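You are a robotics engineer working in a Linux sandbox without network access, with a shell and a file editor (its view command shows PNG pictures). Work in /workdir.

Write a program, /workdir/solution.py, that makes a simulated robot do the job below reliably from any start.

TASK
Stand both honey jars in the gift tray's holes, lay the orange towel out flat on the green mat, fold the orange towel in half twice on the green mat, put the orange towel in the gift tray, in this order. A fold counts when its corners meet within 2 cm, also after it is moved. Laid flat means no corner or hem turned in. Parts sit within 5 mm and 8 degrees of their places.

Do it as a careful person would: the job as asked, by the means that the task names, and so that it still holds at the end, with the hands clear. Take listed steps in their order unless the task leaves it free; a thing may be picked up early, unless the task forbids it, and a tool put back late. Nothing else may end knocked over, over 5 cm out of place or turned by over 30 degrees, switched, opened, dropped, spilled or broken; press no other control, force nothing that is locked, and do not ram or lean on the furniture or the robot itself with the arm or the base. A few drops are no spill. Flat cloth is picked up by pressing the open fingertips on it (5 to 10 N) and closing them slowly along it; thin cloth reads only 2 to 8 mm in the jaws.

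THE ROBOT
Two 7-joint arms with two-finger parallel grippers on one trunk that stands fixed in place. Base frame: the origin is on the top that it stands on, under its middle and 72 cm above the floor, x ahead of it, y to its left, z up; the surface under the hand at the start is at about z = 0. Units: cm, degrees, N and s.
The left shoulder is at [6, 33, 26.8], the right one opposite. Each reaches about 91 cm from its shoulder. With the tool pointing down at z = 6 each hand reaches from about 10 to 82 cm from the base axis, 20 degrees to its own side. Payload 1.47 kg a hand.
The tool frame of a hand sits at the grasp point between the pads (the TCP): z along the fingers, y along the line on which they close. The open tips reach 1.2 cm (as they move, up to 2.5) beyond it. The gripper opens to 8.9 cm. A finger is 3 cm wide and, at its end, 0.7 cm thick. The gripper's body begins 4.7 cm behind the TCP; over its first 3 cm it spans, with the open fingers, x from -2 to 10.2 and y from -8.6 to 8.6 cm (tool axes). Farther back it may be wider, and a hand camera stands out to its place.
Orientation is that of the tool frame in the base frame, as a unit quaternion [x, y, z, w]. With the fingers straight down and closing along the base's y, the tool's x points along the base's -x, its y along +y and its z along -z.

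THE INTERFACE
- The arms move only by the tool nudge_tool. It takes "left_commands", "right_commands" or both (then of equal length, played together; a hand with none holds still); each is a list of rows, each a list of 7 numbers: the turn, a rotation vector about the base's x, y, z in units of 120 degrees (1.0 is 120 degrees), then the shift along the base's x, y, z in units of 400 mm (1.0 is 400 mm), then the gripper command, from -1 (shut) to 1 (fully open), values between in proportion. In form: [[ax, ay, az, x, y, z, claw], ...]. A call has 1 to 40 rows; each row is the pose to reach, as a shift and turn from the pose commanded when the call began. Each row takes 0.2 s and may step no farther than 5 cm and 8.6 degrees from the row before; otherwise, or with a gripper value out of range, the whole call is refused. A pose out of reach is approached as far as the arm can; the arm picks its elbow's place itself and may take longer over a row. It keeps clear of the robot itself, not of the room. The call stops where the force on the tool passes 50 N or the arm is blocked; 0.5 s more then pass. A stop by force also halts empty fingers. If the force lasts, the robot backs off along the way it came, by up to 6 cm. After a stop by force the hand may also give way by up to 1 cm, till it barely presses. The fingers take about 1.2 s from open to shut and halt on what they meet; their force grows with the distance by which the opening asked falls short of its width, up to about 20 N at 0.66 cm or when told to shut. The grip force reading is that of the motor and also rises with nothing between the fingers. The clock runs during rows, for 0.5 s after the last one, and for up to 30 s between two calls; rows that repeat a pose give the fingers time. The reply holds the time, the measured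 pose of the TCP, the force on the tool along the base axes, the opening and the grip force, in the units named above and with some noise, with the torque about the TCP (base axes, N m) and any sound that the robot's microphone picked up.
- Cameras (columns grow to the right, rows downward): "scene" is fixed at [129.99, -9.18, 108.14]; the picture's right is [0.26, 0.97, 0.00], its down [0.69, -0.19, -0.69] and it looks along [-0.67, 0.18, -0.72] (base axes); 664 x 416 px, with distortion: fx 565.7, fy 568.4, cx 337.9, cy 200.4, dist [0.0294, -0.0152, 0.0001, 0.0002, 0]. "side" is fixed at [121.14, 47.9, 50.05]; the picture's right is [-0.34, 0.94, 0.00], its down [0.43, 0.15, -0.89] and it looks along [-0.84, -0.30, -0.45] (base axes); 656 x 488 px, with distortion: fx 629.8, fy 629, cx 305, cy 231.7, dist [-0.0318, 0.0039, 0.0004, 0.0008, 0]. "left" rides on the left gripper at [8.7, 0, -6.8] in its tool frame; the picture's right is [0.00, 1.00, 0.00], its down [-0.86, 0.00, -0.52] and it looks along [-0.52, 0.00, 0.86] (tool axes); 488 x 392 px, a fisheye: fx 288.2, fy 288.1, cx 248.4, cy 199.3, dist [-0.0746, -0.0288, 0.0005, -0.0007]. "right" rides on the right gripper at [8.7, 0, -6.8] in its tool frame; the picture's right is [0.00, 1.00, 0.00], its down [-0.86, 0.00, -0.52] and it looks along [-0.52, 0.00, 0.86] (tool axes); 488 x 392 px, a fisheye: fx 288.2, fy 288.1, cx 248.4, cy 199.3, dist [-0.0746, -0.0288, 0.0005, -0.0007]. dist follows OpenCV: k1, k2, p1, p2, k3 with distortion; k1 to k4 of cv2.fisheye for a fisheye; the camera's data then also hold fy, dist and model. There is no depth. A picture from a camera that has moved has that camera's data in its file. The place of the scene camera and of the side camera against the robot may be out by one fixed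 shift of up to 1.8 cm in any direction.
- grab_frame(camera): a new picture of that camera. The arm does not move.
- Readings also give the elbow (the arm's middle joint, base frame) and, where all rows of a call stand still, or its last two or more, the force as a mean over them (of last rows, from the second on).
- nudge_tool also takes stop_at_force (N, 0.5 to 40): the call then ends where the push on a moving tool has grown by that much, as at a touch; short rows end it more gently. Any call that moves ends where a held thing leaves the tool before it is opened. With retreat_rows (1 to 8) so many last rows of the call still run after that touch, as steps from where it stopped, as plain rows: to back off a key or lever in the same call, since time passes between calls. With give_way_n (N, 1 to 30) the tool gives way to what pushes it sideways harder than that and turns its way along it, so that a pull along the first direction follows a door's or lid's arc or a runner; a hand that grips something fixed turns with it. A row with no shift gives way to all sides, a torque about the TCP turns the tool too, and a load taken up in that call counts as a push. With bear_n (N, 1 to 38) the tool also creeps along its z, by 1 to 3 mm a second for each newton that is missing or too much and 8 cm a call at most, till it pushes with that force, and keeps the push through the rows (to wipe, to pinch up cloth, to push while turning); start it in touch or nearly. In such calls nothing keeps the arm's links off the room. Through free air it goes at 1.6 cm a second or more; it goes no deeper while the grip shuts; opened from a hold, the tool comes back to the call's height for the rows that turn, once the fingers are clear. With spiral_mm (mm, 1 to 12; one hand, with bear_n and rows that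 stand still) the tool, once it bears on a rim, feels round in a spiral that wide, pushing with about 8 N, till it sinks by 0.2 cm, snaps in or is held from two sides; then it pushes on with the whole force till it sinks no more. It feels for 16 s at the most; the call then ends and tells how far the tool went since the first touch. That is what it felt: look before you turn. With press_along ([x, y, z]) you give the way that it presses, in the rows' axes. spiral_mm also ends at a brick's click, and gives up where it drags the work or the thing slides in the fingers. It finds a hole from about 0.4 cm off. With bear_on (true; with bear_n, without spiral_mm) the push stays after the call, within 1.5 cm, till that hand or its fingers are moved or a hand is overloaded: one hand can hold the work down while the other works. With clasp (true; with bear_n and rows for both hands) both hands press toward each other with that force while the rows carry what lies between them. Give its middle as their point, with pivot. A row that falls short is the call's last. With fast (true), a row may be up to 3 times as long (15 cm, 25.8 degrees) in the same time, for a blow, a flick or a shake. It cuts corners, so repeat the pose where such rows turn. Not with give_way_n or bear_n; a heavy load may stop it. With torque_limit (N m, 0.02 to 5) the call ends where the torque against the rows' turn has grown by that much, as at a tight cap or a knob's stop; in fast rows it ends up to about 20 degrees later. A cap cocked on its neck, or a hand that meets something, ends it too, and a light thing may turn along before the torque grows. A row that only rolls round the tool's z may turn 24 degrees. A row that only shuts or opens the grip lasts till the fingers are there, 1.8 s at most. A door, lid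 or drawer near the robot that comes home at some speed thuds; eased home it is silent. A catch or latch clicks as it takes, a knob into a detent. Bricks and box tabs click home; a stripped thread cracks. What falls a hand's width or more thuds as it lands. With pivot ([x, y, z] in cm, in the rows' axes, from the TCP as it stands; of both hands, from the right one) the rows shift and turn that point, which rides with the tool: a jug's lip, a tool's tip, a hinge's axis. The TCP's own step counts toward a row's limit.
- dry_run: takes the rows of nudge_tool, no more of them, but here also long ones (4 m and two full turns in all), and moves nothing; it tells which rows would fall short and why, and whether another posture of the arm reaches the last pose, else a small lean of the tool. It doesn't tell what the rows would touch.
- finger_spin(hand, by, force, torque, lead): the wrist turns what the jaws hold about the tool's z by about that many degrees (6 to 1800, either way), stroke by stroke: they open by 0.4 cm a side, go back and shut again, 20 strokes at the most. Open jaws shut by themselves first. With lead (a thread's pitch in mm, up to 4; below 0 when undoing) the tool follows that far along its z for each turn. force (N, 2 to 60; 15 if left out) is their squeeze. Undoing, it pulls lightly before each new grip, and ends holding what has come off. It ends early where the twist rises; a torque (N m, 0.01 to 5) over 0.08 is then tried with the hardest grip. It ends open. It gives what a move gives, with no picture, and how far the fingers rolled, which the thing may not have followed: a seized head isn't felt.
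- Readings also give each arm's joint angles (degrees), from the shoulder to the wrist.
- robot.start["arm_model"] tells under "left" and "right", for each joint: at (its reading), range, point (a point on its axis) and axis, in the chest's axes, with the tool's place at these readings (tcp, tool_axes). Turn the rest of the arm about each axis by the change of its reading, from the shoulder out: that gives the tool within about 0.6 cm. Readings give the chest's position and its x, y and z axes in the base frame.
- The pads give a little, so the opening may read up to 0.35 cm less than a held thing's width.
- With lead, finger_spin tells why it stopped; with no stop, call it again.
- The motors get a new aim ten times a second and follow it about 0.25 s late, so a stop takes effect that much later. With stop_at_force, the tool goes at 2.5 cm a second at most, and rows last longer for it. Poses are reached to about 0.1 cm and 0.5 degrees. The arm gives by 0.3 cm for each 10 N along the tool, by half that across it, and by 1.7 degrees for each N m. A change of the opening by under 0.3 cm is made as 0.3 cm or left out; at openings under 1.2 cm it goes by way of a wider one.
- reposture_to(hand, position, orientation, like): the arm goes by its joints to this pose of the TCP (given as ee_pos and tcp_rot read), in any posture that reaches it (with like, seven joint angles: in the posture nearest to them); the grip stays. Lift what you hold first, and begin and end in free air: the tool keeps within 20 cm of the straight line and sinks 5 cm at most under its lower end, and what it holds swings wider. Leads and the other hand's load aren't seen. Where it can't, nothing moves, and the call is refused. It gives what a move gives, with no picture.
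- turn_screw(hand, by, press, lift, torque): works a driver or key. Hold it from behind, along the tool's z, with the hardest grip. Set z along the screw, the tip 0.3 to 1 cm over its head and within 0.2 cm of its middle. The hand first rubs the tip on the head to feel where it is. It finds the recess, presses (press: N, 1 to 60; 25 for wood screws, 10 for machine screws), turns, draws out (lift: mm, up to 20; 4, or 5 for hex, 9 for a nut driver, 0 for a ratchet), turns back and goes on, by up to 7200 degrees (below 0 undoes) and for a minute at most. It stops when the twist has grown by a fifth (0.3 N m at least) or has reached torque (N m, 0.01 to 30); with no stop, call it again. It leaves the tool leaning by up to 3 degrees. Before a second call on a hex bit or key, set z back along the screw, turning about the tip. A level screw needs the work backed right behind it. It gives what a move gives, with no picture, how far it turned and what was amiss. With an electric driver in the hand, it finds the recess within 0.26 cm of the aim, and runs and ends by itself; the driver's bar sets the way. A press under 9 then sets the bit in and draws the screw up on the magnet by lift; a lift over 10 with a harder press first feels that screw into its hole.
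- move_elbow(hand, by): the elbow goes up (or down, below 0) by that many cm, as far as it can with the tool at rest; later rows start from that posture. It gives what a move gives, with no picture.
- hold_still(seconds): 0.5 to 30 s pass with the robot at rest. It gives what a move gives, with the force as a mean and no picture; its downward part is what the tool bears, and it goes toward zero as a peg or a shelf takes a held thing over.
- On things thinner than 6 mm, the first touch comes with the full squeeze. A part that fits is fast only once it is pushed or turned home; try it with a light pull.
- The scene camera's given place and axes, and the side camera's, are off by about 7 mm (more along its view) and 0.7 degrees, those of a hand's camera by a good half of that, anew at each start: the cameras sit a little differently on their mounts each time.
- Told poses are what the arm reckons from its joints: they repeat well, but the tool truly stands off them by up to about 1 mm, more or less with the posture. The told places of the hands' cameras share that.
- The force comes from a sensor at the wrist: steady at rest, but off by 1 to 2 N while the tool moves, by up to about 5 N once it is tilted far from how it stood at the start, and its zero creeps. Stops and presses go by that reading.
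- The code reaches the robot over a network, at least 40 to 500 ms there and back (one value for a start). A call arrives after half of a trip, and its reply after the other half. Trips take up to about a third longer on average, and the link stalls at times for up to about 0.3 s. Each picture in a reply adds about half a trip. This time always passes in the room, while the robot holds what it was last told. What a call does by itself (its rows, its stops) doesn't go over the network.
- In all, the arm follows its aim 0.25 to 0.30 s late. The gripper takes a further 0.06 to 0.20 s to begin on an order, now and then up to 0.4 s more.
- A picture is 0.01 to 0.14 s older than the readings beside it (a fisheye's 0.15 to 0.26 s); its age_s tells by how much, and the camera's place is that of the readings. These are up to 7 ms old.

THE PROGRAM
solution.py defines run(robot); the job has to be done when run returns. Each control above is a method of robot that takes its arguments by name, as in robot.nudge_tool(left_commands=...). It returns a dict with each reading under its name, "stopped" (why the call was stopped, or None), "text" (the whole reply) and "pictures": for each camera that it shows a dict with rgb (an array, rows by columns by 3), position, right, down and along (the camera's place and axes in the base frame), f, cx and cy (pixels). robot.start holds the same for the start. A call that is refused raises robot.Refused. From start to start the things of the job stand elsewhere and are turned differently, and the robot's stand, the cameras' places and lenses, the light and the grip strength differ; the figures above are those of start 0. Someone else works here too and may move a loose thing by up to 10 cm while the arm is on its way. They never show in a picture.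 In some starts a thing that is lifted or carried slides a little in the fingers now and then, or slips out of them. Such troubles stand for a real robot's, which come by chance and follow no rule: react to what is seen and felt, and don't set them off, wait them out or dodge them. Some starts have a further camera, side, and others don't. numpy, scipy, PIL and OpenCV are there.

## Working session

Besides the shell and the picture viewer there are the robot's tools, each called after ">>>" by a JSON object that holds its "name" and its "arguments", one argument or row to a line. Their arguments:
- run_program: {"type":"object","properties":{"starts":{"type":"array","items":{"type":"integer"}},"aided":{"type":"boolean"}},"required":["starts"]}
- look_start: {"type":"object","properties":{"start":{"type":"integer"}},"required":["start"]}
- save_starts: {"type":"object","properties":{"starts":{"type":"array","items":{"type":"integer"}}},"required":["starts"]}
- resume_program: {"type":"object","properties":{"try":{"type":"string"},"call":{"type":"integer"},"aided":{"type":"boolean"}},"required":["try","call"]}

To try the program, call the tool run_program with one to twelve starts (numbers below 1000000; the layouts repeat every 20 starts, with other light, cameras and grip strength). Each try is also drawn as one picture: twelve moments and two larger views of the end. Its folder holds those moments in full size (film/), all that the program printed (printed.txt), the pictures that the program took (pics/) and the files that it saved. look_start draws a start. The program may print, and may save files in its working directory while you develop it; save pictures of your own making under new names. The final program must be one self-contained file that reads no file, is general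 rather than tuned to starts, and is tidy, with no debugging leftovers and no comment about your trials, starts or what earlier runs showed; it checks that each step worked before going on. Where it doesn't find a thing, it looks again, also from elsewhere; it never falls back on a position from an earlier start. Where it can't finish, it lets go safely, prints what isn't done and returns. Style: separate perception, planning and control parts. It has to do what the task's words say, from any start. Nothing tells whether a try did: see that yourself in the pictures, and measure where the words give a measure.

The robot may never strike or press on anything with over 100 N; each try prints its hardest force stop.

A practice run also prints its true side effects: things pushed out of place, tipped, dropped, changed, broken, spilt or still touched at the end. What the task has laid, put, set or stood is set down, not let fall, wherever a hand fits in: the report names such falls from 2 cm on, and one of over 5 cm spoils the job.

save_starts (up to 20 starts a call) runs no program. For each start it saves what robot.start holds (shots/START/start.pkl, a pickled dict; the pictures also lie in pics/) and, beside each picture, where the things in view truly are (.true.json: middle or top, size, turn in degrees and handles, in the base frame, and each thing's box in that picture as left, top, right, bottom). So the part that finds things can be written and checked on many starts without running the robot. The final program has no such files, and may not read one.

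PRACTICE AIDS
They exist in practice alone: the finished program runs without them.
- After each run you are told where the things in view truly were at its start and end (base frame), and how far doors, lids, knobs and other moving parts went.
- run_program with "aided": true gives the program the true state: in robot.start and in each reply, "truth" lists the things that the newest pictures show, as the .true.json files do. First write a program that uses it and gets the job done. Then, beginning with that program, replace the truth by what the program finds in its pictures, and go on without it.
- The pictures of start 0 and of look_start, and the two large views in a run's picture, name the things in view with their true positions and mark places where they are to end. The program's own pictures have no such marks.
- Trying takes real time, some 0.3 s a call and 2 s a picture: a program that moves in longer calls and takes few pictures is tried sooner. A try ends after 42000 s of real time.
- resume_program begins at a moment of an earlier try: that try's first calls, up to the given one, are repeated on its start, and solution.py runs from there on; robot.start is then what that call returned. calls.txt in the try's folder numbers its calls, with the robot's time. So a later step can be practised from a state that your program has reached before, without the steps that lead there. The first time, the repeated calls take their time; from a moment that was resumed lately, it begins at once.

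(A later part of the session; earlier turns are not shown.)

```bash
cd /workdir && cat src/c_planning.py src/d_control.py
```

```text
# ----------------------------------------------------------------- planning

def pose(xy, z, yaw=180., lean=(0., 0.), gap=0.):
    """A hand's pose. At yaw 180 its camera is on the far side; lean is where and how far the fingers point."""
    return np.array([xy[0], xy[1], z, yaw, lean[0], lean[1], gap], float)


def changed(old, xy=None, z=None, yaw=None, lean=None, gap=None, shift=(0., 0., 0.)):
    new = old.copy()
    for part, value in ((slice(0, 2), xy), (2, z), (3, yaw), (slice(4, 6), lean), (6, gap)):
        if value is not None:
            new[part] = value
    new[:3] += shift
    return new


def raised(old, by):
    return changed(old, shift=(0., 0., by))


def orientation(p):
    lean = Rotation.from_rotvec([p[5], -p[4], 0], degrees=True)
    return lean * Rotation.from_euler('z', p[3], degrees=True) * Rotation.from_quat([0, 1, 0, 0])


def pose_of(xyz, turned, yaw, gap):
    """The pose of a hand at that place and in that orientation; of its yaws, the one nearest to the given one."""
    fingers = turned.apply([0, 0, 1])
    lean = unit(fingers[:2]) * np.degrees(np.arccos(np.clip(-fingers[2], -1, 1)))
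    upright = Rotation.from_rotvec([-lean[1], lean[0], 0], degrees=True) * turned
    return pose(xyz, xyz[2], nearest_turn(bearing(upright.apply([-1, 0, 0])), yaw, 360.), lean, gap)


def other_than(hand):
    return HANDS[hand == 'left']


def nearest_hand(xy):
    return min(HANDS, key=lambda hand: np.linalg.norm(xy - SHOULDER[hand]))


def easy_yaw(hand, xy):
    """The yaw at which the wrist is in the middle of its range."""
    return bearing(xy - SHOULDER[hand]) + 180.


def lean_to_reach(hand, xy):
    """Close to its shoulder or to the trunk a hand has to point its fingers toward them."""
    inward = SHOULDER[hand] - xy
    return (unit(inward) * np.interp(np.linalg.norm(inward), [11., 14., 22.], [36., 22., 0.])
            - unit(xy) * np.interp(np.linalg.norm(xy), [8., 15.], [20., 0.]))


def wrists_have_room(station):
    wrists = {hand: (p[:3] - orientation(p).apply([0, 0, WRIST_TO_TOOL]))[:2] for hand, p in station.items()}
    return all(np.linalg.norm(wrist - SHOULDER[hand]) > 21.5 and np.linalg.norm(wrist) > 14.5
               for hand, wrist in wrists.items())


def level_lean(hand, xy, yaw, lean):
    """The least further lean that reaches the place and lifts neither fingertip over the other, if there is one."""
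    leans = (pitch * heading(yaw) for pitch in sorted(range(-27, 28, 3), key=abs))
    return next((more for more in leans if wrists_have_room({hand: pose(xy, 0., yaw, lean + more)})), lean_to_reach(hand, xy))


def fingertips(hand, xy, height=0., yaw=180., gap=0., lean=(0., 0.)):
    """The pose that has the fingertips at that height over xy."""
    xy, pressing = np.asarray(xy), gap > 2. and height < 1.
    p = pose(xy, height, yaw, lean + (level_lean(hand, xy, yaw, lean) if pressing else lean_to_reach(hand, xy)), gap)
    length = np.interp(gap, [4., 5., 6., 7., 8., FULL_GAP], [2.5, 2.4, 2.25, 2., 1.65, 1.2])
    p[:3] -= orientation(p).apply([0, 0, length])
    return raised(p, np.abs(orientation(p).as_matrix()[2, :2]) @ [1.2, .7])


def watching(xy, height, yaw=180., pitch=13.):
    """The pose that has the camera at that height over xy; at a pitch of 31 it looks straight down."""
    p = pose(xy, height, yaw, -pitch * heading(yaw), FULL_GAP)
    p[:3] -= orientation(p).apply(CAMERA_IN_TOOL)
    return p


def parked(hand):
    return pose(SHOULDER[hand] * [1, 1.55] + [25, 0], 28., gap=FULL_GAP)


def way_round(hand, start, goal, height, parts=5):
    """Up to the height, in an arc round the shoulder, and down to the goal."""
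    def polar(p):
        out = p[:2] - SHOULDER[hand]
        lean = complex(*p[4:6]) / complex(*heading(p[3]))
        return np.array([np.linalg.norm(out), bearing(out), max(p[2], height), p[3], lean.real, lean.imag])

    way = [changed(start, z=max(start[2], height))]
    for radius, azimuth, z, yaw, ahead, aside in np.linspace(polar(start), polar(goal), parts + 1)[1:]:
        lean = ahead * heading(yaw) + aside * heading(yaw + 90)
        way.append(pose(SHOULDER[hand] + radius * heading(azimuth), z, yaw, lean, goal[6]))
    return way + [goal]


def jar_walls(jars):
    return np.array([[*(jar + JAR_RADIUS * heading(angle)), z]
                     for jar in jars for angle in range(0, 360, 20) for z in (4., 6., 8.1)]).reshape(-1, 3)


def compartment_of(tray):
    return Rectangle(tray.place(*COMPARTMENT), nearest_turn(tray.turn, 0.), COMPARTMENT_SIZE)


def tray_rims(tray):
    return np.concatenate([np.linspace([*a, TRAY_RIM], [*b, TRAY_RIM], 40)
                           for corners in (tray.corners(), compartment_of(tray).corners())
                           for a, b in zip(corners, np.roll(corners, 1, 0))])


def clearance(grip, obstacles):
    """The room between the open gripper at that pose and those points."""
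    points = (obstacles - grip[:3]) @ orientation(grip).as_matrix()
    boxes = (([-1.5, -4.6, 0.], [1.5, 4.6, 2.5]), ([-1.5, -6., -2.], [1.5, 6., 0.]),
             ([-2., -8.6, -4.7], [2., 8.6, -2.]), ([-2., -8.6, -12.], [12., 8.6, -4.7]))
    return min(np.linalg.norm(points - np.clip(points, low, high), axis=1).min(initial=2.) for low, high in boxes)


def jar_grips(hand, jar, hole, others):
    """Pairs of poses, for taking the jar and for setting it in the hole, that keep it upright; the best first."""
    def choices(place, z, pitch):
        needed = lean_to_reach(hand, place)
        for off in range(-90, 91, 15):
            yaw = easy_yaw(hand, place) + off
            grip = pose(place, z, yaw, pitch * heading(yaw), JAR_GAP)
            room = clearance(grip, jar_walls(others))
            if room > .4 and grip[4:6] @ unit(needed) >= np.linalg.norm(needed) - 2:
                yield abs(off) / 30 - 2 * room, grip

    pairs = [(pitch / 5 + cost + more, take, put) for pitch in (0., 12., 20., 26., 32.)
             for cost, take in choices(jar, JAR_GRIP, pitch)
             for more, put in choices(hole, JAR_GRIP + TRAY_FLOOR, pitch)]
    return [pair[1:] for pair in sorted(pairs, key=lambda pair: pair[0])]


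def rightings(hand, middle, axis, spot, obstacles):
    """Pairs of poses for taking a fallen jar and for holding it over the spot, turned by up to 90 degrees toward upright."""
    tilt, easy = np.degrees(np.arccos(axis[2])), easy_yaw(hand, middle[:2])
    turn, needed = tilt if tilt < 80 else 90. if tilt < 105 else tilt - 90., lean_to_reach(hand, middle[:2])
    lids = [bearing(axis)] if 15 < tilt < 165 else easy + np.array([180., 135., 225., 90., 270.])
    for side, lid, depth in product((1, -1), lids, (1., 1.9)):
        yaw = nearest_turn(lid + 90. + 90. * side, easy, 360.)
        pitch = np.clip(needed @ heading(yaw), side * turn - 70., side * turn + 45.)
        take = pose(middle[:2], middle[2], yaw, needed + (pitch - needed @ heading(yaw)) * heading(yaw), JAR_GAP)
        take[:3] += (.3 + axis[2]) * axis - orientation(take).apply([0, 0, depth])
        if abs(yaw - easy) < 150. and clearance(take, obstacles) > .15:
            pitch -= side * turn
            yaw = easy_yaw(hand, spot) - 90. * (pitch < -15.)
            yield take, pose(spot, 9., yaw, pitch * heading(yaw))


def freeing(hand, middle, axis, spot, obstacles):
    """Poses between which the fingers, astride a lying jar, slide it into the open."""
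    offsets = middle[:2] - obstacles[:, :2]
    distances = np.linalg.norm(offsets, axis=1)
    shift = 3.5 * unit(unit(distances ** -4) @ offsets) if distances.min() < 8. else 6. * unit(spot - middle[:2])
    yaw = nearest_turn(bearing(axis), easy_yaw(hand, middle[:2]))
    return [fingertips(hand, xy, middle[2] + .75 * JAR_RADIUS, yaw, 3.5) for xy in (middle[:2], middle[:2] + shift)]


def distance_to_way(way, xy):
    points = np.concatenate([np.linspace(a[:2], b[:2], 8) for a, b in zip(way, way[1:])])
    return np.linalg.norm(points - xy, axis=1).min()


def both_hands(middle, span, height, line=-90., yaw=180., lean=(0., 0.), gap=0.):
    """Poses for both hands, span apart; line is the bearing from the left fingertips to the right ones."""
    half = heading(line) * span / 2
    return {hand: fingertips(hand, middle + side * half, height, yaw, gap, lean) for hand, side in zip(HANDS, (-1, 1))}


def in_turn(*stations):
    """Joins poses for several hands into a way for each."""
    return {hand: [station[hand] for station in stations] for hand in stations[0]}


def tip_grip(hand, tip, inward, misses):
    """The pose for pinching a corner that lies alone; after a miss it is wider and bears more on the outer finger."""
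    gap, inset, lean = ((4.4, .3, 1.), (5.2, .9, 6.), (6., 1.1, 3.))[misses]
    at = tip + (gap / 2 + inset) * inward
    yaw = nearest_turn(bearing(inward) + 90., (easy_yaw(hand, at) + 180) / 2)
    return fingertips(hand, at, 0., yaw, gap, lean * inward)


def laying_down(start, end, span, hanging):
    """Stations that trail cloth from both hands, from start toward end.

    The way sinks at 45 degrees, but less steeply while the cloth touches down, so that its hem is drawn out.
    """
    length, along, drop = np.linalg.norm(end - start), unit(end - start), hanging + 1.2
    spare = max(length - drop, 3.)
    for part in np.linspace(0, 1, 9):
        done = min(part * drop + spare * np.interp(part, [0, .25, 1], [0, .6, 1]), length)
        yield both_hands(start + along * done, span, hanging + 2. - part * drop)


def combing(sheet, span, brink, crease, most_roll):
    """Stations that take a sheet, lifted by its middle line, to lie doubled with its crease at that place.

    The halves are turned to face the robot, hung over the table's edge and drawn back across it, which keeps
    them straight and together. The hands roll toward the halves, so that the outer one isn't drawn shorter.
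    """
    hanging, y = sheet.size[1] / 2, crease[1]

    def across(x, height, roll):
        return both_hands(np.array([x, y]), span, height, yaw=90., lean=(roll, 0.))

    roll = next((roll for roll in range(most_roll, 0, -5) if wrists_have_room(across(crease[0], 1., roll))), 0)
    turning = np.linspace([*sheet.middle, sheet.turn], [min(brink - 8., 46.), y, -90.], 7)
    return [*(both_hands(np.array(xy), span, hanging + 1.5, line, line + 180.) for *xy, line in turning),
            *[across(brink + 3., hanging + 1.5, most_roll + 10.)] * 3, across(brink + 3., .57 * hanging, most_roll + 10.),
            across(brink - .77 * hanging, .57 * hanging, roll + 10.), across(crease[0], 1., roll)]


def squaring(sheet, by):
    """Stations that draw a flat sheet out along one diagonal, so that its skew changes by that many degrees."""
    diagonal = np.array([24. * np.sign(by), -34.]) @ sheet.axes()
    span, line = np.linalg.norm(diagonal), bearing(diagonal)
    return [both_hands(sheet.middle, span + more, 0., line, line + 270.) for more in (0., .85 * abs(by) + .3)]


def unbending(hand, sheet, corner, depth=4.8):
    """A way on which one finger stays while the other works a corner to and fro, which takes the crease out of it."""
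    inward = -unit(np.sign(sheet.local(corner)) @ sheet.axes())
    yaw = nearest_turn(bearing(inward) + 90., 180.)
    return [fingertips(hand, corner + (depth - gap / 2) * inward, .3, yaw, gap) for gap in depth - np.array([2.7, .4, 1.5, 0.])]


def pressing_out(hand, packet, height):
    """Ways on which one finger holds the packet while the other strokes its hem away from the spine."""
    def astride(behind_spine, gap):
        spot = packet.place(2. - packet.size[0] / 2, packet.size[1] / 2 - behind_spine - gap / 2)
        return fingertips(hand, spot, height, nearest_turn(packet.turn, 135.), gap)

    return [(astride(1.4, 4.5), astride(1.4, 7.5)), (astride(6., 3.), astride(6., 8.))]


def peering(packet):
    """The pose from which a camera looks low across the packet at its open corner."""
    return watching(packet.corners()[0] + 20. * heading(packet.turn + 45.), 10.5, packet.turn + 225., -20.)


def raising_spine(packet):
    """The right hand's poses for pinching a pleat into the packet's closed corner and for holding that up."""
    spot, outward = packet.place(*(packet.size / 2 - [4.2, 1.3])), heading(packet.turn + 90.)
    return [fingertips('right', spot, height, packet.turn + 90., gap, pitch * outward)
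            for height, gap, pitch in ((.3, 6.8, 15.), (8.5, 0., 40.))]


def clamping_spine(packet, pleat):
    """The left hand's way to have the spine between its fingers, where that slopes down from the raised pleat."""
    frame = Rotation.from_euler('z', packet.turn, degrees=True)
    turned = frame * Rotation.align_vectors([(.69, -.24, .68), (.1, -.9, -.42)], [(1, 0, 0), (0, 0, 1)])[0]
    middle = pleat + frame.apply([-3.3, 2.3, -2.7])
    return [pose_of(middle + turned.apply([0., 0., depth]), turned, packet.turn + 135., 6.) for depth in (-8., .5)]


def over_the_rim(held, compartment):
    """The low way on which a packet, held by its spine at that place, is drawn into the compartment from its side.

    Its closed end droops more than the other, so the hand tilts that end up and draws it out as it touches down.
    """
    def station(xy, height, tilt, roll):
        return fingertips('left', xy, height, compartment.turn + 182., lean=np.array([tilt, -roll]) @ compartment.axes())

    return [station(held + [1., 3.], 5., 14., 40.)] + [
        station(compartment.place(x, y), *rest)
        for x, y, *rest in ((0., -19.6, 5., 12., 35.), (0., -13.6, 9., 13., 38.), (.3, -7.6, 10., 16., 45.),
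                            (.8, -2.6, 8., 14., 45.), (1.1, 2., 5., 12., 40.), (-.2, 4.4, 1.8, 18., 27.))]


def laying_lane(mat, brink):
    """The start and end of the way on which the towel is laid; on a short table it starts between the arms."""
    end = np.array([brink + 2.5, mat.middle[1] - 1.])
    if end[0] - TOWEL_WIDTH < 23.:
        return np.array([11., 1.]), np.array([end[0], 3.])
    return np.array([max(end[0] - TOWEL_WIDTH - 9., 19.), end[1]]), end


def spreading_place(mat):
    """Where the towel is to lie flat: far out on the mat, and a little askew if it has to pass the robot's foot."""
    far, right = min(mat.corners()[:, 0].max() - 3.7, 56.), mat.corners()[:, 1].min() + 3.
    foot = SHOULDER['left'][0] + FOOT_RADIUS
    if far - TOWEL_WIDTH > foot:
        return Rectangle(TOWEL_SIZE / 2 + [far - TOWEL_WIDTH, right], 0., TOWEL_SIZE)
    return Rectangle(TOWEL_SIZE / 2 + [foot - 1.3, right], -5., TOWEL_SIZE)


def regripping_place(sheet, brink):
    """Where the spread towel has to lie for both hands to reach its near corners."""
    return Rectangle(np.array([min(brink - 24.5, 28.) + TOWEL_WIDTH / 2, min(sheet.middle[1], 11.)]), 0., TOWEL_SIZE)


# ------------------------------------------------------------------ control

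class Arms:
    """Moves the two hands along straight lines between poses and keeps the newest readings."""

    def __init__(self, robot):
        self.robot = robot
        self.readings = dict(robot.start)
        self.aim = {}
        for hand in HANDS:
            self.aim[hand] = pose((0, 0), 0, gap=FULL_GAP)
            self.adopt_measured(hand)

    def at(self, hand):
        return np.array(self.readings[hand + '_ee_pos'], float)

    def turned(self, hand):
        return Rotation.from_quat(self.readings[hand + '_tcp_rot'])

    def tips(self, hand):
        return self.at(hand) + self.turned(hand).apply([0, 0, 2.5])

    def span(self):
        return np.linalg.norm(self.tips('left') - self.tips('right'))

    def width(self, hand):
        return self.readings[hand + '_grip_width']

    def call(self, control, **arguments):
        try:
            reply = getattr(self.robot, control)(**arguments)
        except self.robot.Refused as refusal:
            raise Setback(f'{control} was refused: {refusal}')
        self.readings.update(reply)
        return reply

    def measured(self, hand):
        return pose_of(self.at(hand), self.turned(hand), self.aim[hand][3], self.aim[hand][6])

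    def adopt_measured(self, hand):
        self.aim[hand] = self.measured(hand)

    def commands(self, paths):
        rows = {}
        for hand, poses in paths.items():
            back = self.turned(hand).inv()
            rows[hand + '_commands'] = [
                [*((orientation(p) * back).as_rotvec(degrees=True) / 120).tolist(),
                 *((p[:3] - self.at(hand)) / 40).tolist(),
                 float(np.clip(2 * p[6] / FULL_GAP - 1, -1, 1))] for p in poses]
        return rows

    def interpolate(self, ways, step, turn):
        """Cuts the ways, lists of poses of equal length for each hand, into rows that keep in step."""
        paths = {hand: [] for hand in ways}
        last = {hand: self.measured(hand) for hand in ways}
        for stops in zip(*ways.values()):
            stops = dict(zip(ways, stops))
            legs = [stops[hand] - last[hand] for hand in ways]
            count = int(np.ceil(max(max(np.linalg.norm(d[:3]) / step, (abs(d[3]) + np.linalg.norm(d[4:6])) / turn, 1)
                                    for d in legs)))
            for hand, d in zip(ways, legs):
                paths[hand] += [last[hand] + d * k / count for k in range(1, count + 1)]
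            last = stops
        return paths

    def follow(self, ways, step=4.5, turn=7., **options):
        """Moves through the ways and returns why the move was stopped, or None."""
        paths = self.interpolate(ways, step, turn)
        count = len(next(iter(paths.values())))
        for first in range(0, count, 40):
            part = {hand: poses[first:first + 40] for hand, poses in paths.items()}
            stopped = self.call('nudge_tool', **self.commands(part), **options)['stopped']
            for hand, poses in part.items():
                self.aim[hand] = poses[-1].copy()
            if stopped or 'bear_n' in options or any(self.is_off(hand) for hand in part):
                for hand in part:
                    self.adopt_measured(hand)
                return stopped or (None if 'bear_n' in options else 'fell short')
        return None

    def is_off(self, hand):
        twist = (orientation(self.aim[hand]) * self.turned(hand).inv()).magnitude()
        return np.linalg.norm(self.aim[hand][:3] - self.at(hand)) > 1.5 or np.degrees(twist) > 3

    def can_follow(self, ways):
        return 'fall short' not in self.robot.dry_run(**self.commands(self.interpolate(ways, 60., 60.)))['text']

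    def reposture(self, hand, goal):
        """Goes to the pose with the elbow straight up and the wrist in the middle of its range."""
        azimuth, mirror = bearing(goal[:2] - SHOULDER[hand]), np.sign(SHOULDER[hand][1])
        like = [-mirror * azimuth, -15., 0., 110., 0., 75., mirror * (goal[3] - azimuth - 180.)]
        self.call('reposture_to', hand=hand, position=goal[:3].tolist(),
                  orientation=orientation(goal).as_quat().tolist(), like=np.array(like).tolist())
        self.aim[hand] = changed(goal, gap=self.aim[hand][6])
        self.adopt_measured(hand)

    def contortion(self, hand):
        """How awkwardly the arm stands: over 1 with the elbow far out to one side or the wrist flipped over."""
        wrist = self.at(hand) - self.turned(hand).apply([0, 0, WRIST_TO_TOOL])
        aside = (self.readings[hand + '_elbow'][:2] - SHOULDER[hand]) @ normal(unit(wrist[:2] - SHOULDER[hand]))
        return max(abs(aside) / 24., abs(self.readings[hand + '_joint angles'][4]) / 125.)


class Hands(Arms):
    """What the hands can do with jars and cloth. A skill that doesn't work raises Setback."""

    def move(self, ways, **options):
        stopped = self.follow(ways, **options)
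        if stopped:
            raise Setback(stopped)

    def is_in_the_way(self, hand, way, room):
        return distance_to_way([self.aim[other_than(hand)], *way], self.at(hand)[:2]) < room

    def travel(self, goals, height=16.):
        """Takes empty hands to their goals over everything that stands on the table; an idle hand makes room."""
        def ways():
            return {hand: way_round(hand, self.aim[hand], goal, height) + [goal] for hand, goal in goals.items()}

        for other in set(HANDS) - set(goals):
            if self.aim[other][6] > 2. and self.is_in_the_way(other, *ways().values(), 27.):
                self.rest([other])
            elif self.is_in_the_way(other, *ways().values(), 13.):
                raise Setback('the hands are in the way of each other')
        if max(map(self.contortion, goals)) > 1. or self.follow(ways()):
            self.rest(list(goals))
            self.move(ways())

    def raise_elbows(self, hands):
        for hand in hands:
            if self.contortion(hand) > .25:
                with suppress(Setback):
                    self.call('move_elbow', hand=hand, by=15.)

    def rest(self, hands):
        """Takes empty hands aside and there, well apart, brings their arms out of any awkward posture."""
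        offset = (self.at('left') - self.at('right'))[:2]
        if np.linalg.norm(offset) < 21.:
            self.follow({hand: [changed(self.aim[hand], shift=(*apart * unit(offset), 0.))] for hand, apart in zip(HANDS, (3., -6.))},
                        step=.5, stop_at_force=12.)
        if self.follow({hand: way_round(hand, self.aim[hand], parked(hand), 18.) for hand in hands}):
            for hand in sorted(hands, key=lambda hand: np.linalg.norm(self.at(hand) - parked(hand)[:3])) * 2:
                out = self.at(hand)[:2] - SHOULDER[hand]
                xy = SHOULDER[hand] + unit(out) * np.clip(np.linalg.norm(out), 28., 34.)
                self.follow({hand: [changed(self.aim[hand], z=max(self.at(hand)[2], 14.))]})
                self.follow({hand: [changed(self.aim[hand], xy=xy, z=24.)]})
                self.follow({hand: way_round(hand, self.aim[hand], parked(hand), 18.)})
        for hand in hands:
            if self.at(hand)[2] > 18. and self.span() > 42.:
                with suppress(Setback):
                    self.reposture(hand, parked(hand))

    def picture(self, hand, goal, **others):
        self.travel({hand: goal, **others})
        return self.snapshot(hand)

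    def snapshot(self, hand):
        return self.call('grab_frame', camera=hand)['pictures'][hand]

    def set_gap(self, hands, gap):
        self.follow({hand: [changed(self.aim[hand], gap=gap)] * 2 for hand in hands})

    def lower(self, hand, goal, force):
        """Goes to the goal unless the hand touches something first, and tells whether it did."""
        return self.follow({hand: [goal]}, step=.5, stop_at_force=force) is not None

    def rise(self, hands, by=6.):
        up = {hand: [raised(self.aim[hand], by)] for hand in hands}
        if self.follow(up, step=by / 3):
            self.move(up, step=by / 3)

    def let_go(self, hands, gap=4.):
        self.set_gap(hands, gap)
        with suppress(Setback):
            self.rise(hands)

    def take_jar(self, hand, grip):
        self.travel({hand: raised(grip, 5.3)}, 12.)
        if self.lower(hand, grip, 5.):
            raise Setback('the fingers met something beside the jar')
        self.set_gap([hand], 0.)
        if abs(self.width(hand) - 2 * JAR_RADIUS) > .5:
            raise Setback('the jar is not in the fingers')

    def seat_jar(self, hand, seated):
        """Lowers the held jar into a hole, feeling for it if the jar lands on the rim."""
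        self.lower(hand, raised(seated, -.6), 4.)
        if 1.4 < self.at(hand)[2] - seated[2] < 2.8:
            self.follow({hand: [self.aim[hand]] * 3}, bear_n=8., spiral_mm=5., press_along=[0, 0, -1])
        if self.at(hand)[2] > seated[2] + 1.6:
            raise Setback('the jar did not go into the hole')

    def reach_down(self, poses):
        self.travel({hand: raised(p, 5.) for hand, p in poses.items()}, 12.)
        self.raise_elbows(poses)
        self.touch_down(poses)

    def touch_down(self, poses):
        self.follow({hand: [raised(p, .45)] for hand, p in poses.items()}, step=.5, stop_at_force=15.)
        if any(np.linalg.norm(self.at(hand) - p[:3]) > 1.8 for hand, p in poses.items()):
            raise Setback('the fingers do not get down to the cloth')

    def bear(self, ways, force, **options):
        """Lets the fingertips' push on the cloth build up, and keeps it along the ways."""
        self.follow({hand: [self.aim[hand]] * 8 + way for hand, way in ways.items()},
                    step=.8, turn=5., bear_n=force, press_along=[0, 0, -1], **options)

    def pinch(self, grips, force=7., gathered=1.3):
        self.reach_down(grips)
        self.gather(grips, gathered, force)

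    def gather(self, hands, gathered, force):
        """Presses the open fingertips on the cloth, gathers a ridge between them, shuts on it and lifts it a little."""
        self.bear({hand: [changed(self.aim[hand], gap=gap) for gap in np.linspace(self.aim[hand][6], gathered, 7)]
                   for hand in hands}, force)
        self.set_gap(hands, 0.)
        self.rise(hands, 2.)
        self.check_held(hands)

    def pin(self, hand):
        """Holds the cloth under the fingertips down till that hand is moved again."""
        self.bear({hand: []}, 6., bear_on=True)

    def stroke(self, ways, force=4.):
        """Bears on the cloth under the fingertips, takes it along the ways and lifts off."""
        self.bear({hand: [raised(p, .45) for p in way] for hand, way in ways.items()}, force)
        self.rise(ways)

    def rub(self, ways, force=4.):
        """Reaches down to the first pose of each way and strokes slowly through the others."""
        self.reach_down({hand: way[0] for hand, way in ways.items()})
        self.stroke({hand: [p for a, b in zip(way, way[1:]) for p in np.linspace(a, b, 8)] for hand, way in ways.items()}, force)

    def holds(self, hand):
        return self.aim[hand][6] < .5 and self.width(hand) >= ONE_LAYER

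    def check_held(self, hands):
        if not all(self.holds(hand) for hand in hands):
            raise Setback('the fingers are empty')

    def put_back(self, hands):
        """Lowers the hands till they or what they hold touch down, and lets go."""
        self.follow({hand: [changed(self.aim[hand], z=3.1)] for hand in hands}, step=1., stop_at_force=4.)
        self.let_go(hands, max(4., *(self.width(hand) + 2.2 for hand in hands)))

    def carry(self, ways, step=3.):
        self.move(ways, step=step)
        self.check_held(ways)

    def stretch(self, middle, height, widest):
        """Draws the hands apart till the cloth between them is taut, or to the widest, and returns their distance."""
        self.follow(in_turn(both_hands(middle, widest, height)), step=.25, stop_at_force=2.5)
        self.check_held(HANDS)
        return self.span() - .2

    def shake(self, middle, span, height):
        """Shakes the cloth that hangs from both hands, so that a flap that lies over its upper edge falls."""
        stations = [both_hands(middle, span - 4., height + up) for up in (7., -7.) * 5 + (0.,) * 3]
        self.carry(in_turn(stations[-1]))
        self.move(in_turn(*stations), step=14.9, turn=25., fast=True)
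```

```bash
cd /workdir && sed -n 1,290p src/e_job.py
```

```text
# ------------------------------------------------------------------ the job

class Job:
    def __init__(self, robot):
        self.hands = Hands(robot)
        self.mounts = {hand: np.zeros(6) for hand in HANDS}
        self.mat = self.brink = self.tray = self.hem_phase = None

    # Looking

    def look(self, hand, goal, **others):
        return View(self.hands.picture(hand, goal, **others), self.mounts[hand])

    def search(self, what, lookouts, find):
        """Looks from one place after another till find makes the thing out."""
        for xy, height in lookouts:
            hand = nearest_hand(np.array(xy))
            other = other_than(hand)
            found = find(self.look(hand, watching(xy, height), **{other: parked(other)}))
            if found is not None:
                return found
        raise Setback(f'{what} is nowhere to be seen')

    def survey(self):
        """Finds the mat, and by its straight sides how the hand cameras truly sit."""
        self.hands.reposture('right', pose((35, -30), 30))
        self.hands.reposture('left', pose((38, 22), 32))
        mat = self.search('the mat', [((40, 12), 46), ((40, -20), 46), ((40, 40), 46)], rough_mat)
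        over = np.array([max(mat.middle[0], 32.), mat.middle[1]])
        pictures = [('left', self.hands.picture('left', watching(over + [0, y], height, yaw, pitch), right=parked('right')))
                    for y, height, yaw, pitch in ((-7, 42, 100, 31), (0, 46, 180, 20), (11, 40, 260, 25))]
        mat = Rectangle.around(np.concatenate([mat_points(View(picture)) for _, picture in pictures]))
        pictures += [('right', self.hands.picture('right', watching(over - [0, 8], 42, yaw, 25.), left=parked('left')))
                     for yaw in (200, 265)]
        self.mat, self.mounts = fit_mat(pictures, mat)
        self.brink = find_brink(View(pictures[0][1], self.mounts['left']), self.mat)

    def beside_mat(self, x, y):
        return np.array([max(self.mat.middle[0] + x, 30.), self.mat.middle[1] + y])

    def locate_tray(self):
        lookouts = [(self.beside_mat(x, y), 44) for x, y in ((4, 37), (12, 30), (-4, 42), (4, -37))]
        self.tray = self.search('the tray', lookouts, find_tray)

    def loose_jars(self, hand, seated):
        """Where jars stand beside the tray; if there are none, one that has fallen is stood there first."""
        def find(view):
            lids = [lid for lid in find_lids(view, view.origin[:2], 32.)
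                    if self.tray.outside(view.on_level(view.pixels(np.r_[lid, JAR_HEIGHT]), HOLE_RIM)) > -1.
                    and self.tray.outside(lid) > 1. and clear_of_robot(lid) > 0]
            righted = (self.right_jar(hand, near, 5., seated) for near in ([] if lids else find_stray_jars(view, seated)))
            return lids or next(([jar] for jar in righted if jar is not None), None)

        lookouts = [(self.beside_mat(x, y), 40) for x, y in ((2, 14), (4, 42), (8, -5), (-8, 0), (0, -20), (-12, 55))]
        return self.search('a jar', lookouts, find)

    def silhouette(self, xy, height=46., hand='left', z=.3, **others):
        return towel_on_mat(self.look(hand, watching(xy, height), **others), self.mat, self.brink, z)

    def measure(self, expected, z=.3, leeway=3.):
        """Looks at the towel where it should lie as that rectangle; returns its silhouette and true rectangle."""
        cloth = self.silhouette(expected.middle, min(max(expected.size) + 6., 46.), z=z, right=parked('right'))
        found = cloth.rectangle(expected.size)
        if not found.has_size(expected.size, leeway) or self.mat.outside(found.corners()).max() > 4.5:
            raise Setback('the towel is out of shape')
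        return cloth, found

    def look_into_tray(self):
        rough = compartment_of(self.tray)
        view = self.look('left', watching(rough.place(2., 0.), 31.), right=parked('right'))
        return view, find_compartment(view, rough)

    def locate_heap(self):
        lookouts = [(self.beside_mat(x, y), 44) for x, y in ((5, -22), (5, 5), (15, -35), (-5, -40))]
        with suppress(Setback):
            return self.search('the towel', lookouts, lambda view: find_heap(view, self.mat, self.tray))
        self.locate_tray()
        return heap_in_tray(*self.look_into_tray())

    # The jars

    def stand_jars(self):
        self.locate_tray()
        hand = nearest_hand(self.tray.middle)
        holes = sorted(HOLES, key=lambda hole: np.linalg.norm(self.tray.place(*hole) - SHOULDER[hand]))
        if np.linalg.norm(lean_to_reach(hand, self.tray.place(*holes[0]))) < 5:
            holes.reverse()
        for count, hole in enumerate(holes):
            self.fill_hole(hand, hole, holes[:count])

    def look_closely(self, hand, xy, height, off=0.):
        return self.look(hand, fingertips(hand, xy, height, easy_yaw(hand, xy) + off, FULL_GAP))

    def fill_hole(self, hand, hole, filled):
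        for count in range(7):
            place, seated = self.tray.place(*hole), [self.tray.place(*other) for other in filled]
            for off in (-60., 60., 0.) if count else (0.,):
                view = self.look_closely(hand, place, 17., off)
                if any(np.linalg.norm(lid - place) < 1.1 for lid in find_lids(view, place, 5., JAR_HEIGHT + TRAY_FLOOR)):
                    return
            try:
                place = find_hole(view, place)
                if place is None:
                    raise Setback('the hole is not where it was')
                self.move_jar(hand, place, seated)
            except Setback:
                self.free_hands()
                self.locate_tray()
                with suppress(Setback):
                    self.right_jar(hand, self.tray.place(*np.mean(HOLES, axis=0)), 9., seated)
                self.free_hands()
        raise Setback('a jar does not stand in its hole')

    def move_jar(self, hand, hole, seated):
        jars = sorted(self.loose_jars(hand, seated), key=lambda jar: min(
            np.linalg.norm(jar - hole), 2 * np.linalg.norm(jar - self.open_spot(hand))))
        others = jars[1:] + seated
        for take, put in jar_grips(hand, jars[0], hole, others)[:12]:
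            if self.hands.can_follow({hand: way_round(hand, self.hands.aim[hand], take, 16.)
                                      + way_round(hand, take, put, 16.)}):
                break
        else:
            raise Setback('the jar is out of reach')
        view = self.look(hand, changed(take, z=19., gap=FULL_GAP))
        lids = [lid for lid in find_lids(view, jars[0], 14.) if all(np.linalg.norm(lid - other) > 2. for other in others)]
        if not lids:
            self.right_jar(hand, jars[0], 9., others)
        lids = [lid for lid in lids if np.linalg.norm(lid - jars[0]) < 2.]
        if not lids:
            raise Setback('the jar is not where it was')
        take = changed(take, xy=lids[0])
        self.hands.take_jar(hand, take)
        take, put = changed(take, gap=0.), changed(put, gap=0.)
        way = way_round(hand, take, raised(put, 5.), JAR_GRIP + TRAY_RIM + 2.)
        if any(distance_to_way(way, other) < 8.2 for other in others):
            way = way_round(hand, take, raised(put, 5.), JAR_GRIP + JAR_HEIGHT + 3.)
        self.hands.carry({hand: way})
        try:
            self.hands.seat_jar(hand, put)
        except Setback:
            self.hands.carry({hand: way_round(hand, self.hands.aim[hand], raised(take, 3.), 18.)})
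            raise
        self.hands.let_go([hand], JAR_GAP - .3)

    def open_spot(self, hand):
        return SHOULDER[hand] + 46. * unit(self.mat.middle + [13., -15.] - SHOULDER[hand])

    def right_jar(self, hand, near, reach, seated):
        """Stands the jar that has fallen near that place on the mat and returns where; None if there is no jar."""
        hands, spot = self.hands, self.open_spot(hand)
        obstacles = np.r_[tray_rims(self.tray), jar_walls(seated)]
        for _ in range(6):
            over = SHOULDER[hand] + unit(near - SHOULDER[hand]) * np.clip(np.linalg.norm(near - SHOULDER[hand]), 19., 62.)
            views = [self.look_closely(hand, over, 20., off) for off in (-90., 0., 90.)]
            for jar in find_standing_jars(views, near, reach):
                if all(np.linalg.norm(jar - other) > 3. for other in seated):
                    return jar
            jar = fit_jar(views, near, reach, seated)
            if jar is None:
                return None
            middle, axis = jar
            for take, put in rightings(hand, middle, axis, spot, obstacles):
                if hands.can_follow({hand: way_round(hand, hands.aim[hand], take, 16.)}):
                    hands.take_jar(hand, take)
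                    hands.carry({hand: way_round(hand, hands.aim[hand], put, 17. if self.tray.outside(near) < 9. else 8.)})
                    hands.put_back([hand])
                    hands.rest([hand])
                    near, reach = spot, 7.
                    break
            else:
                start, end = freeing(hand, middle, axis, spot, obstacles)
                hands.rub({hand: [raised(start, .5), end]}, 3.)
                near, reach = end[:2], 7.
        raise Setback('a jar lies on its side')

    # Spreading the towel

    def insist(self, hands, pinch):
        """Calls pinch, with the number of the try, till it doesn't fail."""
        for count in range(2):
            try:
                return pinch(count)
            except Setback:
                self.hands.put_back([hand for hand in hands if self.hands.at(hand)[2] < 8.] or hands)
        return pinch(2)

    def take_tip(self, hand, over, direction, inward=None, **others):
        """Pinches the corner that sticks out farthest in that direction, closing along its middle or along inward."""
        def pinch(count):
            tip, middle = self.silhouette(over, 36., hand, **others).tip(direction)
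            self.hands.pinch({hand: tip_grip(hand, tip, middle if inward is None else inward, count)})

        self.insist([hand], pinch)

    def lane(self):
        """The x along which the towel is trailed, well away from the table's edge."""
        return min(self.brink - 19., 36.)

    def trail(self, hand):
        """Trails the towel, held anywhere, over the mat; the left hand takes the corner that comes last."""
        x, y = self.lane(), self.mat.middle[1]
        side, first, clear = (1, min(y + 22., 28.), 42.) if hand == 'left' else (-1, y - 33., 24.)
        top = pose((x, first), 42.)
        self.hands.carry({hand: [changed(self.hands.aim[hand], z=clear), top, top, top] + [
            pose((x, first - side * along), z, lean=(0., -side * lean)) for along, z, lean in ((2, 39, 0), (42, 21, 15), (49, 4.5, 25))]})
        self.hands.let_go([hand], 6.)
        self.take_tip('left', (max(x, 31.), first - 22. * side), heading(90 * side), right=parked('right'))

    def take_heap(self, hand, heap):
        """Pinches the towel anywhere."""
        grip, other = fingertips(hand, heap, .3, 180., 7.), other_than(hand)
        self.hands.travel({other: parked(other), hand: raised(grip, 7.)})
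        self.hands.lower(hand, grip, 4.)
        self.hands.gather([hand], 2., 5.)

    def take_corner(self):
        """Gets a corner of the towel into the left hand."""
        if not any(map(self.hands.holds, HANDS)):
            heap = self.locate_heap()
            if self.mat.outside(heap) < -6.:
                self.take_tip('left', (max(heap[0], 32.), heap[1]), heading(-55.), right=parked('right'))
            else:
                self.take_heap('left' if heap[1] > self.mat.middle[1] else 'right', heap)
        if self.hands.holds('right'):
            self.trail('right')

    def take_diagonal(self, middle):
        """From one corner in the left hand to opposite corners in both; returns their distance."""
        hands, x = self.hands, self.lane() - 1.
        top, over = fingertips('left', (x, -2.), 53., lean=25. * heading(-50)), (max(x + 1., 31.), 8.)
        for _ in range(4):
            held = hands.aim['left']
            hands.carry({'left': [changed(held, xy=.75 * held[:2] + .25 * top[:2], z=max(held[2], 24.)), top, top, top,
                                  raised(top, -2.), pose((x + 1., 32), 37.), pose((x + 1., 37), 29.)]})
            tail = None
            with suppress(Setback):
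                tail = self.silhouette(over, 36., 'right').tip(heading(-90))[0]
            if tail is None or tail[1] > 18.:
                hands.travel({'right': parked('right')})
                self.trail('left')
                continue
            self.take_tip('right', over, heading(-90))
            hands.carry(in_turn(both_hands(middle, 30., 30.)))
            span = hands.stretch(middle, 30., 47.)
            if span > TOWEL_LENGTH - 4.:
                hands.shake(middle, span, 36.)
                return span
            self.keep_towel_in('right')
            self.trail('right')
        raise Setback('the hands do not get opposite corners')

    def take_long_hem(self):
        """From any heap to both hands holding the ends of a long hem; returns their distance."""
        hands, near = self.hands, min(self.brink - 24., 25.)
        y = self.mat.middle[1] + near - 29.
        start, end = np.array([min(self.brink - 4., 53.), y]), np.array([near, y])
        self.take_corner()
        span = self.take_diagonal(start)
        self.lay(start, end, span, 25.)
        hands.carry(in_turn(*[both_hands(end, span - 3., 7.)] * 2))
        view = View(hands.snapshot('right'), self.mounts['right'])
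        hand, side = ('left', 1) if stripe_bearing(view, end + [3.5, 14. - span / 2]) > 0 else ('right', -1)
        hands.carry(in_turn(both_hands(end, span, .8)))
        hands.let_go([hand])
        self.take_tip(hand, (min(start[0] - 7., 44.), y + 8. * side), heading(25 * side))
        return self.raise_hem(hand)

    def take_near_hem(self, sheet):
        """From the spread towel to both hands holding the ends of its near hem; returns their distance."""
        hands, place = self.hands, regripping_place(sheet, self.brink)
        hands.rub({hand: [fingertips(hand, each.place(4., y)) for each in (sheet, place)] for hand, y in zip(HANDS, (16., -16.))})
        for hand, side in zip(HANDS, (1, -1)):
            self.take_tip(hand, (31., place.middle[1] + 12. * side), heading(180. - 30. * side), heading(-48. * side))
            hands.carry({hand: [changed(hands.aim[hand], shift=(0., -2.5 * side, 0.))]})
        return self.raise_hem('left')

    def raise_hem(self, surer):
        """Holds the hem up taut and returns its span. If it is no long hem, only the surer hand keeps its hold."""
        middle = np.array([30., self.mat.middle[1] - 1.])
        self.hands.carry(in_turn(both_hands(middle, 26., 34.)))
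        span = self.hands.stretch(middle, 34., 42.)
        if not TOWEL_WIDTH - 1. < span < TOWEL_LENGTH - 1.7:
            self.keep_towel_in(surer)
            raise Setback('the hands do not hold a long hem')
        self.hands.shake(middle, span, 38.)
        return span

    def lay(self, start, end, span, hanging):
```

```bash
cd /workdir && sed -n 290,570p src/e_job.py; cat dev/x4.py dev/build.sh dev/ed.py
```

```text
    def lay(self, start, end, span, hanging):
        first, *stations = laying_down(start, end, span, hanging)
        self.hands.carry(in_turn(first, first))
        self.hands.carry(in_turn(*stations), step=2.5)

    def lay_out(self, span):
        """Lays the towel down from its held hem and returns where.

        The hem is let go just beyond the table's edge, where its creases fall open, and then drawn back.
        One hand or the other has the towel all that time.
        """
        hands, place, (start, end) = self.hands, spreading_place(self.mat), laying_lane(self.mat, self.brink)
        self.lay(start, end, span, TOWEL_WIDTH - 1.)
        hands.let_go(['left'])
        cloth = self.silhouette((self.brink - 16., end[1] + 3.), 42.)
        seen = cloth.rectangle(place.size)
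        sheet = replace(seen, middle=seen.place((TOWEL_WIDTH - seen.size[0]) / 2, 0.), size=place.size)
        spots = {'left': (-6., 17.), 'right': (-12.5, -14.)} if place.turn else {'left': (-12.5, 16.), 'right': (-12.5, -16.)}
        if (abs(seen.size[1] - TOWEL_LENGTH) > 6. or cloth.outline[:, 0].min() > self.brink - 17.
                or not all(cloth.covers(sheet.place(*spot)) for spot in spots.values())):
            raise Setback('the towel did not open out')

        hands.reach_down({'left': fingertips('left', sheet.place(*spots['left']))})
        hands.pin('left')
        hands.let_go(['right'])
        hands.reach_down({'right': fingertips('right', sheet.place(*spots['right']))})
        hands.stroke({hand: [fingertips(hand, place.place(*spot))] for hand, spot in spots.items()})
        return place

    def spread(self):
        """Lays the towel flat and returns its rectangle. Turning it over brings on top what is tucked under."""
        sheet = None
        for _ in range(4):
            place = self.lay_out(self.take_near_hem(sheet) if sheet else self.take_long_hem())
            sheet, flat = self.smooth_corners(self.turn_hems_out(place))
            if flat:
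                return self.square_up(sheet)
        raise Setback('the towel does not lie flat')

    def measure_sheet(self, sheet):
        return self.measure(replace(sheet, size=TOWEL_SIZE), leeway=(3., 7.))

    def turn_hems_out(self, sheet):
        """Strokes the short hems outward as long as the towel lies too short, and returns its rectangle."""
        for hand, ends in (('left', [2, 3]), ('right', [1, 0])):
            sheet = self.measure_sheet(sheet)[1]
            turned_in = TOWEL_LENGTH - sheet.size[1]
            if turned_in < 2.:
                break
            for corner in sheet.corners()[ends]:
                if clear_of_robot(corner) > 6.:
                    self.stroke_out(hand, sheet, corner, turned_in + 1.)
        return sheet

    def smooth_corners(self, sheet):
        """Strokes out the corners that are bent or turned in, and returns the towel's rectangle and whether it is flat."""
        for count, tolerance in enumerate((.55, .7, .8, 1.)):
            cloth, sheet = self.measure_sheet(sheet)
            bent = bent_corners(cloth, sheet, self.mat, tolerance)
            if not bent or count == 3 or cloth.flaw(sheet) > 7.:
                break
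            for corner in bent:
                hand = HANDS[int(sheet.local(corner)[1] < 0)]
                if count and cloth.missing(corner) < 1.7:
                    self.hands.rub({hand: unbending(hand, sheet, corner, 5.6 - .8 * count)}, 6.)
                else:
                    self.stroke_out(hand, sheet, corner)
        self.hem_phase = sum(cloth.stripe_phase(sheet.place(-sheet.size[0] / 2, y), sheet.axes()[0]) for y in (-8., 0., 8.))
        return sheet, not bent and cloth.flaw(sheet) < 1. and sheet.has_size(TOWEL_SIZE, .9)

    def square_up(self, sheet):
        """Gives the flat towel the skew at which its corners come to lie on one another."""
        for _ in range(2):
            if abs(BEST_SKEW - sheet.skew) > .55:
                self.hands.rub(in_turn(*squaring(sheet, BEST_SKEW - sheet.skew)))
                sheet = self.measure(sheet)[1]
        return sheet

    def stroke_out(self, hand, sheet, corner, beyond=1.5):
        """One hand holds the long hem down while the other strokes along it and out over the corner."""
        (end, side), other = np.sign(sheet.local(corner)), other_than(hand)

        def on_hem(which, inside):
            return fingertips(which, corner - np.array([1.4 * end, inside * side]) @ sheet.axes(), 0., 180. + sheet.turn)

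        self.hands.reach_down({hand: on_hem(hand, 9.), other: on_hem(other, 31.)})
        self.hands.pin(other)
        self.hands.stroke({hand: [on_hem(hand, -beyond)]}, 2.5)
        self.hands.rise([other])

    # Folding

    def reach_exactly(self, grips, cloth, across):
        """Reaches down to the grips, correcting them on the way by how the stripes run between the fingers."""
        hands = self.hands
        hands.reach_down({hand: raised(grip, .7) for hand, grip in grips.items()})
        offsets = {hand: finger_offset(View(hands.snapshot(hand), self.mounts[hand]), hands.tips(hand), cloth, across)
                   for hand in grips}
        hands.touch_down({hand: changed(grip, xy=grip[:2] - np.clip(offsets[hand] + .07, -.4, .4) * across)
                          for hand, grip in grips.items()})

    def lift_middle(self, cloth, sheet, doubled):
        """Pinches all layers at both ends of the sheet's middle line; two come up evenly only from their very middle."""
        hands, (inset, gap, force) = self.hands, (1.6, 5.6, 11.) if doubled else (1.4, 4., 7.)
        grips = both_hands(sheet.middle, sheet.size[0] - 2 * inset, 0., sheet.turn, 180. + sheet.turn, gap=gap)
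        if doubled:
            self.reach_exactly(grips, cloth, normal(sheet.axes()[0]))
        else:
            hands.reach_down(grips)
        with suppress(Setback):
            hands.gather(HANDS, 1.3, force)
            hands.rise(HANDS, 3.)
            if all((2.6 if doubled and hand == 'right' else 1.5) * ONE_LAYER < hands.width(hand) < .8 for hand in HANDS):
                return
        hands.put_back(HANDS)
        raise Setback('the towel does not come up evenly')

    def fold(self, sheet, doubled):
        """Folds the sheet in half along its own x and returns the new rectangle, whose crease faces the robot."""
        cloth, sheet = self.measure(sheet, z=.6 if doubled else .3)
        hands, size = self.hands, np.array([sheet.size[1] / 2, sheet.size[0]])
        self.lift_middle(cloth, sheet, doubled)
        crease = np.array([min(self.brink - 4., 56.) - size[0], max(self.mat.corners()[:, 1].min() + size[1] / 2 + 2.5, 0.)])
        hands.carry(in_turn(*combing(sheet, hands.span(), self.brink, crease, 35 if doubled else 20)), step=2.2)
        hands.set_gap(HANDS, 3.)
        hands.move({hand: [changed(hands.aim[hand], shift=(-3., 0., 0.), lean=hands.aim[hand][4:6] - [7., 0.])] for hand in HANDS}, step=1.5)
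        hands.rise(HANDS)
        hands.rest(HANDS)
        cloth, folded = self.measure(Rectangle(crease + [size[0] / 2, 0.], 0., size), z=.6)
        if not (folded.has_size(size, 1.8) if doubled else hems_meet(cloth, folded)):
            raise Setback('the corners of the fold do not meet')
        return folded

    def unbend_corners(self, folded):
        """Makes the open corners of the towel, folded once, lie down."""
        self.hands.rub({hand: unbending(hand, folded, corner) for hand, corner in zip(HANDS, folded.corners()[[2, 1]])}, 6.)

    def lay_corner_down(self, packet):
        """Makes the packet's top corner lie on the others. Seen from above it could stand up unnoticed."""
        for tolerance, depth in ((1.15, 4.8), (1.35, 6.4), (1.5, 4.), (1.7, None)):
            packet = self.measure(packet, z=.6)[1]
            view = self.look('left', peering(packet))
            if corner_height(view, towel_on_mat(view, self.mat, self.brink, 0.), packet) < tolerance:
                return
            if depth:
                self.hands.rub({'left': unbending('left', packet, packet.corners()[0], depth)}, 6.)
        raise Setback('a corner of the towel stands up')

    def press_out(self, hand, packet, height):
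        for way in pressing_out(hand, packet, height):
            self.hands.rub({hand: way}, 6.5)

    def make_corners_meet(self, look, height, limit, curl=0.):
        """Smooths the packet that look shows till its corners meet within the limit; its closed end may curl by so much."""
        leeway = np.array([1. + curl, 1.])
        for count, tolerance in enumerate((1.3, 1.45, 1.5, 1.55, 1.6)):
            cloth, packet = look()
            if parting(cloth, packet, self.hem_phase) < min(tolerance, limit) and packet.has_size(PACKET_SIZE, leeway):
                return packet
            if count == 4 or not packet.has_size(PACKET_SIZE, leeway + .8):
                raise Setback('the corners of the folds do not meet')
            self.press_out('left', packet, height)

    def fold_twice(self, sheet):
        """Returns the packet's rectangle; its spine is on its own plus y side and its corners are at its minus x end."""
        folded = self.fold(sheet, doubled=False)
        self.unbend_corners(folded)
        folded = self.fold(folded, doubled=True)
        self.press_out('right', folded.crosswise(), .5)
        turned = Rectangle(np.array([np.clip(self.mat.middle[0] + 5., 30., 39.), self.mat.middle[1] - 7.]), 0., PACKET_SIZE)
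        self.hands.rub({'left': [fingertips('left', place.middle, .3, place.turn + 90., 7.8) for place in (folded.crosswise(), turned)]})
        self.lay_corner_down(turned)
        return self.make_corners_meet(lambda: self.measure(turned, z=.6), .5, 1.51)

    # Packing

    def take_spine(self, packet):
        """The right hand holds the packet's spine up, so that the left can clamp all layers flat at its middle."""
        hands, (pleat, held_up) = self.hands, raising_spine(packet)
        hands.pinch({'right': pleat}, 6., 1.8)
        hands.carry({'right': [held_up]}, step=2.)
        way = clamping_spine(packet, hands.tips('right'))
        hands.travel({'left': changed(way[0], shift=(0., 9., 8.))})
        hands.move({'left': way}, step=2.5)
        hands.carry({'left': [changed(way[-1], gap=gap) for gap in (3., 1.5, 0., 0.)]})
        along, outward = packet.axes()
        hands.move({'right': [changed(held_up, shift=(*2. * along, -1.))]})
        hands.set_gap(['right'], 4.)
        hands.move({'right': [changed(hands.aim['right'], shift=(*(x * along + y * outward), z))
                              for x, y, z in ((2., -4., 5.), (2., -20., 12.))]})

    def pack(self, packet):
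        """Draws the packet into the tray by its spine."""
        self.locate_tray()
        _, compartment = empty = self.look_into_tray()
        self.take_spine(self.measure(packet, z=.6)[1])
        self.hands.carry({'left': over_the_rim(self.hands.tips('left')[:2], compartment)}, step=2.)
        self.hands.let_go(['left'], 3.)
        self.make_corners_meet(lambda: self.packet_in_tray(empty), TRAY_FLOOR + .5, 1.6, curl=1.5)

    def packet_in_tray(self, empty):
        """The packed towel's silhouette and rectangle, apart from its closed corner, which may stand up a little."""
        cloth = towel_in_tray(*self.look_into_tray(), empty)
        cloth.disregard(cloth.rectangle(PACKET_SIZE).corners()[2], 9.)
        return cloth, cloth.rectangle(PACKET_SIZE)

    # After a setback

    def bring_down(self, holding):
        """Takes the held towel over the mat and lowers it till it lies there."""
        hands = self.hands
        shift = [self.lane() - 3., self.mat.middle[1] - 8.] - np.mean([hands.tips(hand)[:2] for hand in holding], axis=0)
        clear = 16. if len(holding) == 2 else 36.
        hands.follow({hand: [raised(hands.aim[hand], max(16. - hands.at(hand)[2], 0.))]
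                      + [fingertips(hand, hands.tips(hand)[:2] + shift, z, hands.aim[hand][3])
                         for z in (max(hands.tips(hand)[2], clear), 6.)] for hand in holding}, step=3.)

    def keep_towel_in(self, hand):
        """Leaves the towel in that hand, or else in the other, and takes the free hand out of the way."""
        hands = self.hands
        if all(map(hands.holds, HANDS)):
            self.bring_down(HANDS)
        free = [other_than(hand)] if hands.holds(hand) else [each for each in HANDS if not hands.holds(each)]
        hands.let_go(free, 6.)
        hands.rest(free)

    def free_hands(self):
        """Sets down whatever the hands hold and takes them aside."""
        hands = self.hands
        hands.call('hold_still', seconds=1.)
        holding = [hand for hand in HANDS if hands.holds(hand)]
        if holding and max(map(hands.width, holding)) < 3.:
            if len(holding) == 1:
                self.keep_towel_in(*holding)
            self.bring_down(holding)
        if holding:
            hands.put_back(holding)
        for hand in HANDS:
            if hands.at(hand)[2] < 16.:
                hands.let_go([hand], max(hands.width(hand), JAR_GAP))
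        hands.rest(HANDS)

    def recover(self, keep_hold):
        """Gets ready to spread the towel anew; a corner that is still held saves looking for one."""
        with suppress(Setback):
            return self.keep_towel_in('left') if keep_hold else self.free_hands()
        self.free_hands()

    def fold_and_pack(self):
        """Goes through all steps of the towel, and from the beginning again where one does not come out well."""
        for attempt in range(ATTEMPTS):
            began = self.hands.readings['time']
            try:
                return self.pack(self.fold_twice(self.spread()))
            except Setback as setback:
                now = self.hands.readings['time']
                if attempt == ATTEMPTS - 1 or now > PATIENCE:
                    raise
                print(f'Starting the towel anew, because {setback}')
                self.recover(keep_hold=now - began > 30.)


def run(robot):
    job = Job(robot)
    steps = [(job.survey, 'find the mat'), (job.stand_jars, 'stand both jars in the holes'),
             (job.fold_and_pack, 'lay the towel flat, fold it twice and put it in the tray')]
    try:
        while steps:
            steps[0][0]()
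            steps.pop(0)
    except Setback as setback:
        print(f'Not done, because {setback}:', '; '.join(name for _, name in steps))
    with suppress(Setback):
        job.free_hands()
LIMIT=1000
_recover=Job.recover
def recover(s,**k):
    if s.hands.readings['time']>LIMIT: raise Setback('dev limit')
    CUR['cycle']=CUR.get('cycle',0)+1; _recover(s,**k); log('note |')
Job.recover=recover
#!/bin/bash
# usage: build.sh [dev files...]
cd /workdir; cat src/[a-e]_*.py "$@" > solution.py; python3 -m pyflakes solution.py 2>/dev/null; python3 -c "import solution"
def sub(path,old,new,cnt=1):
    s=open(path).read(); assert s.count(old)>=1,(path,old[:60]); open(path,'w').write(s.replace(old,new,cnt))
def cut(path,a,b,new):
    s=open(path).read(); i=s.index(a); j=s.index(b,i) if b else len(s); open(path,'w').write(s[:i]+new+s[j:])
A,B,C,D,E='src/a_head.py','src/b_perception.py','src/c_planning.py','src/d_control.py','src/e_job.py'
```

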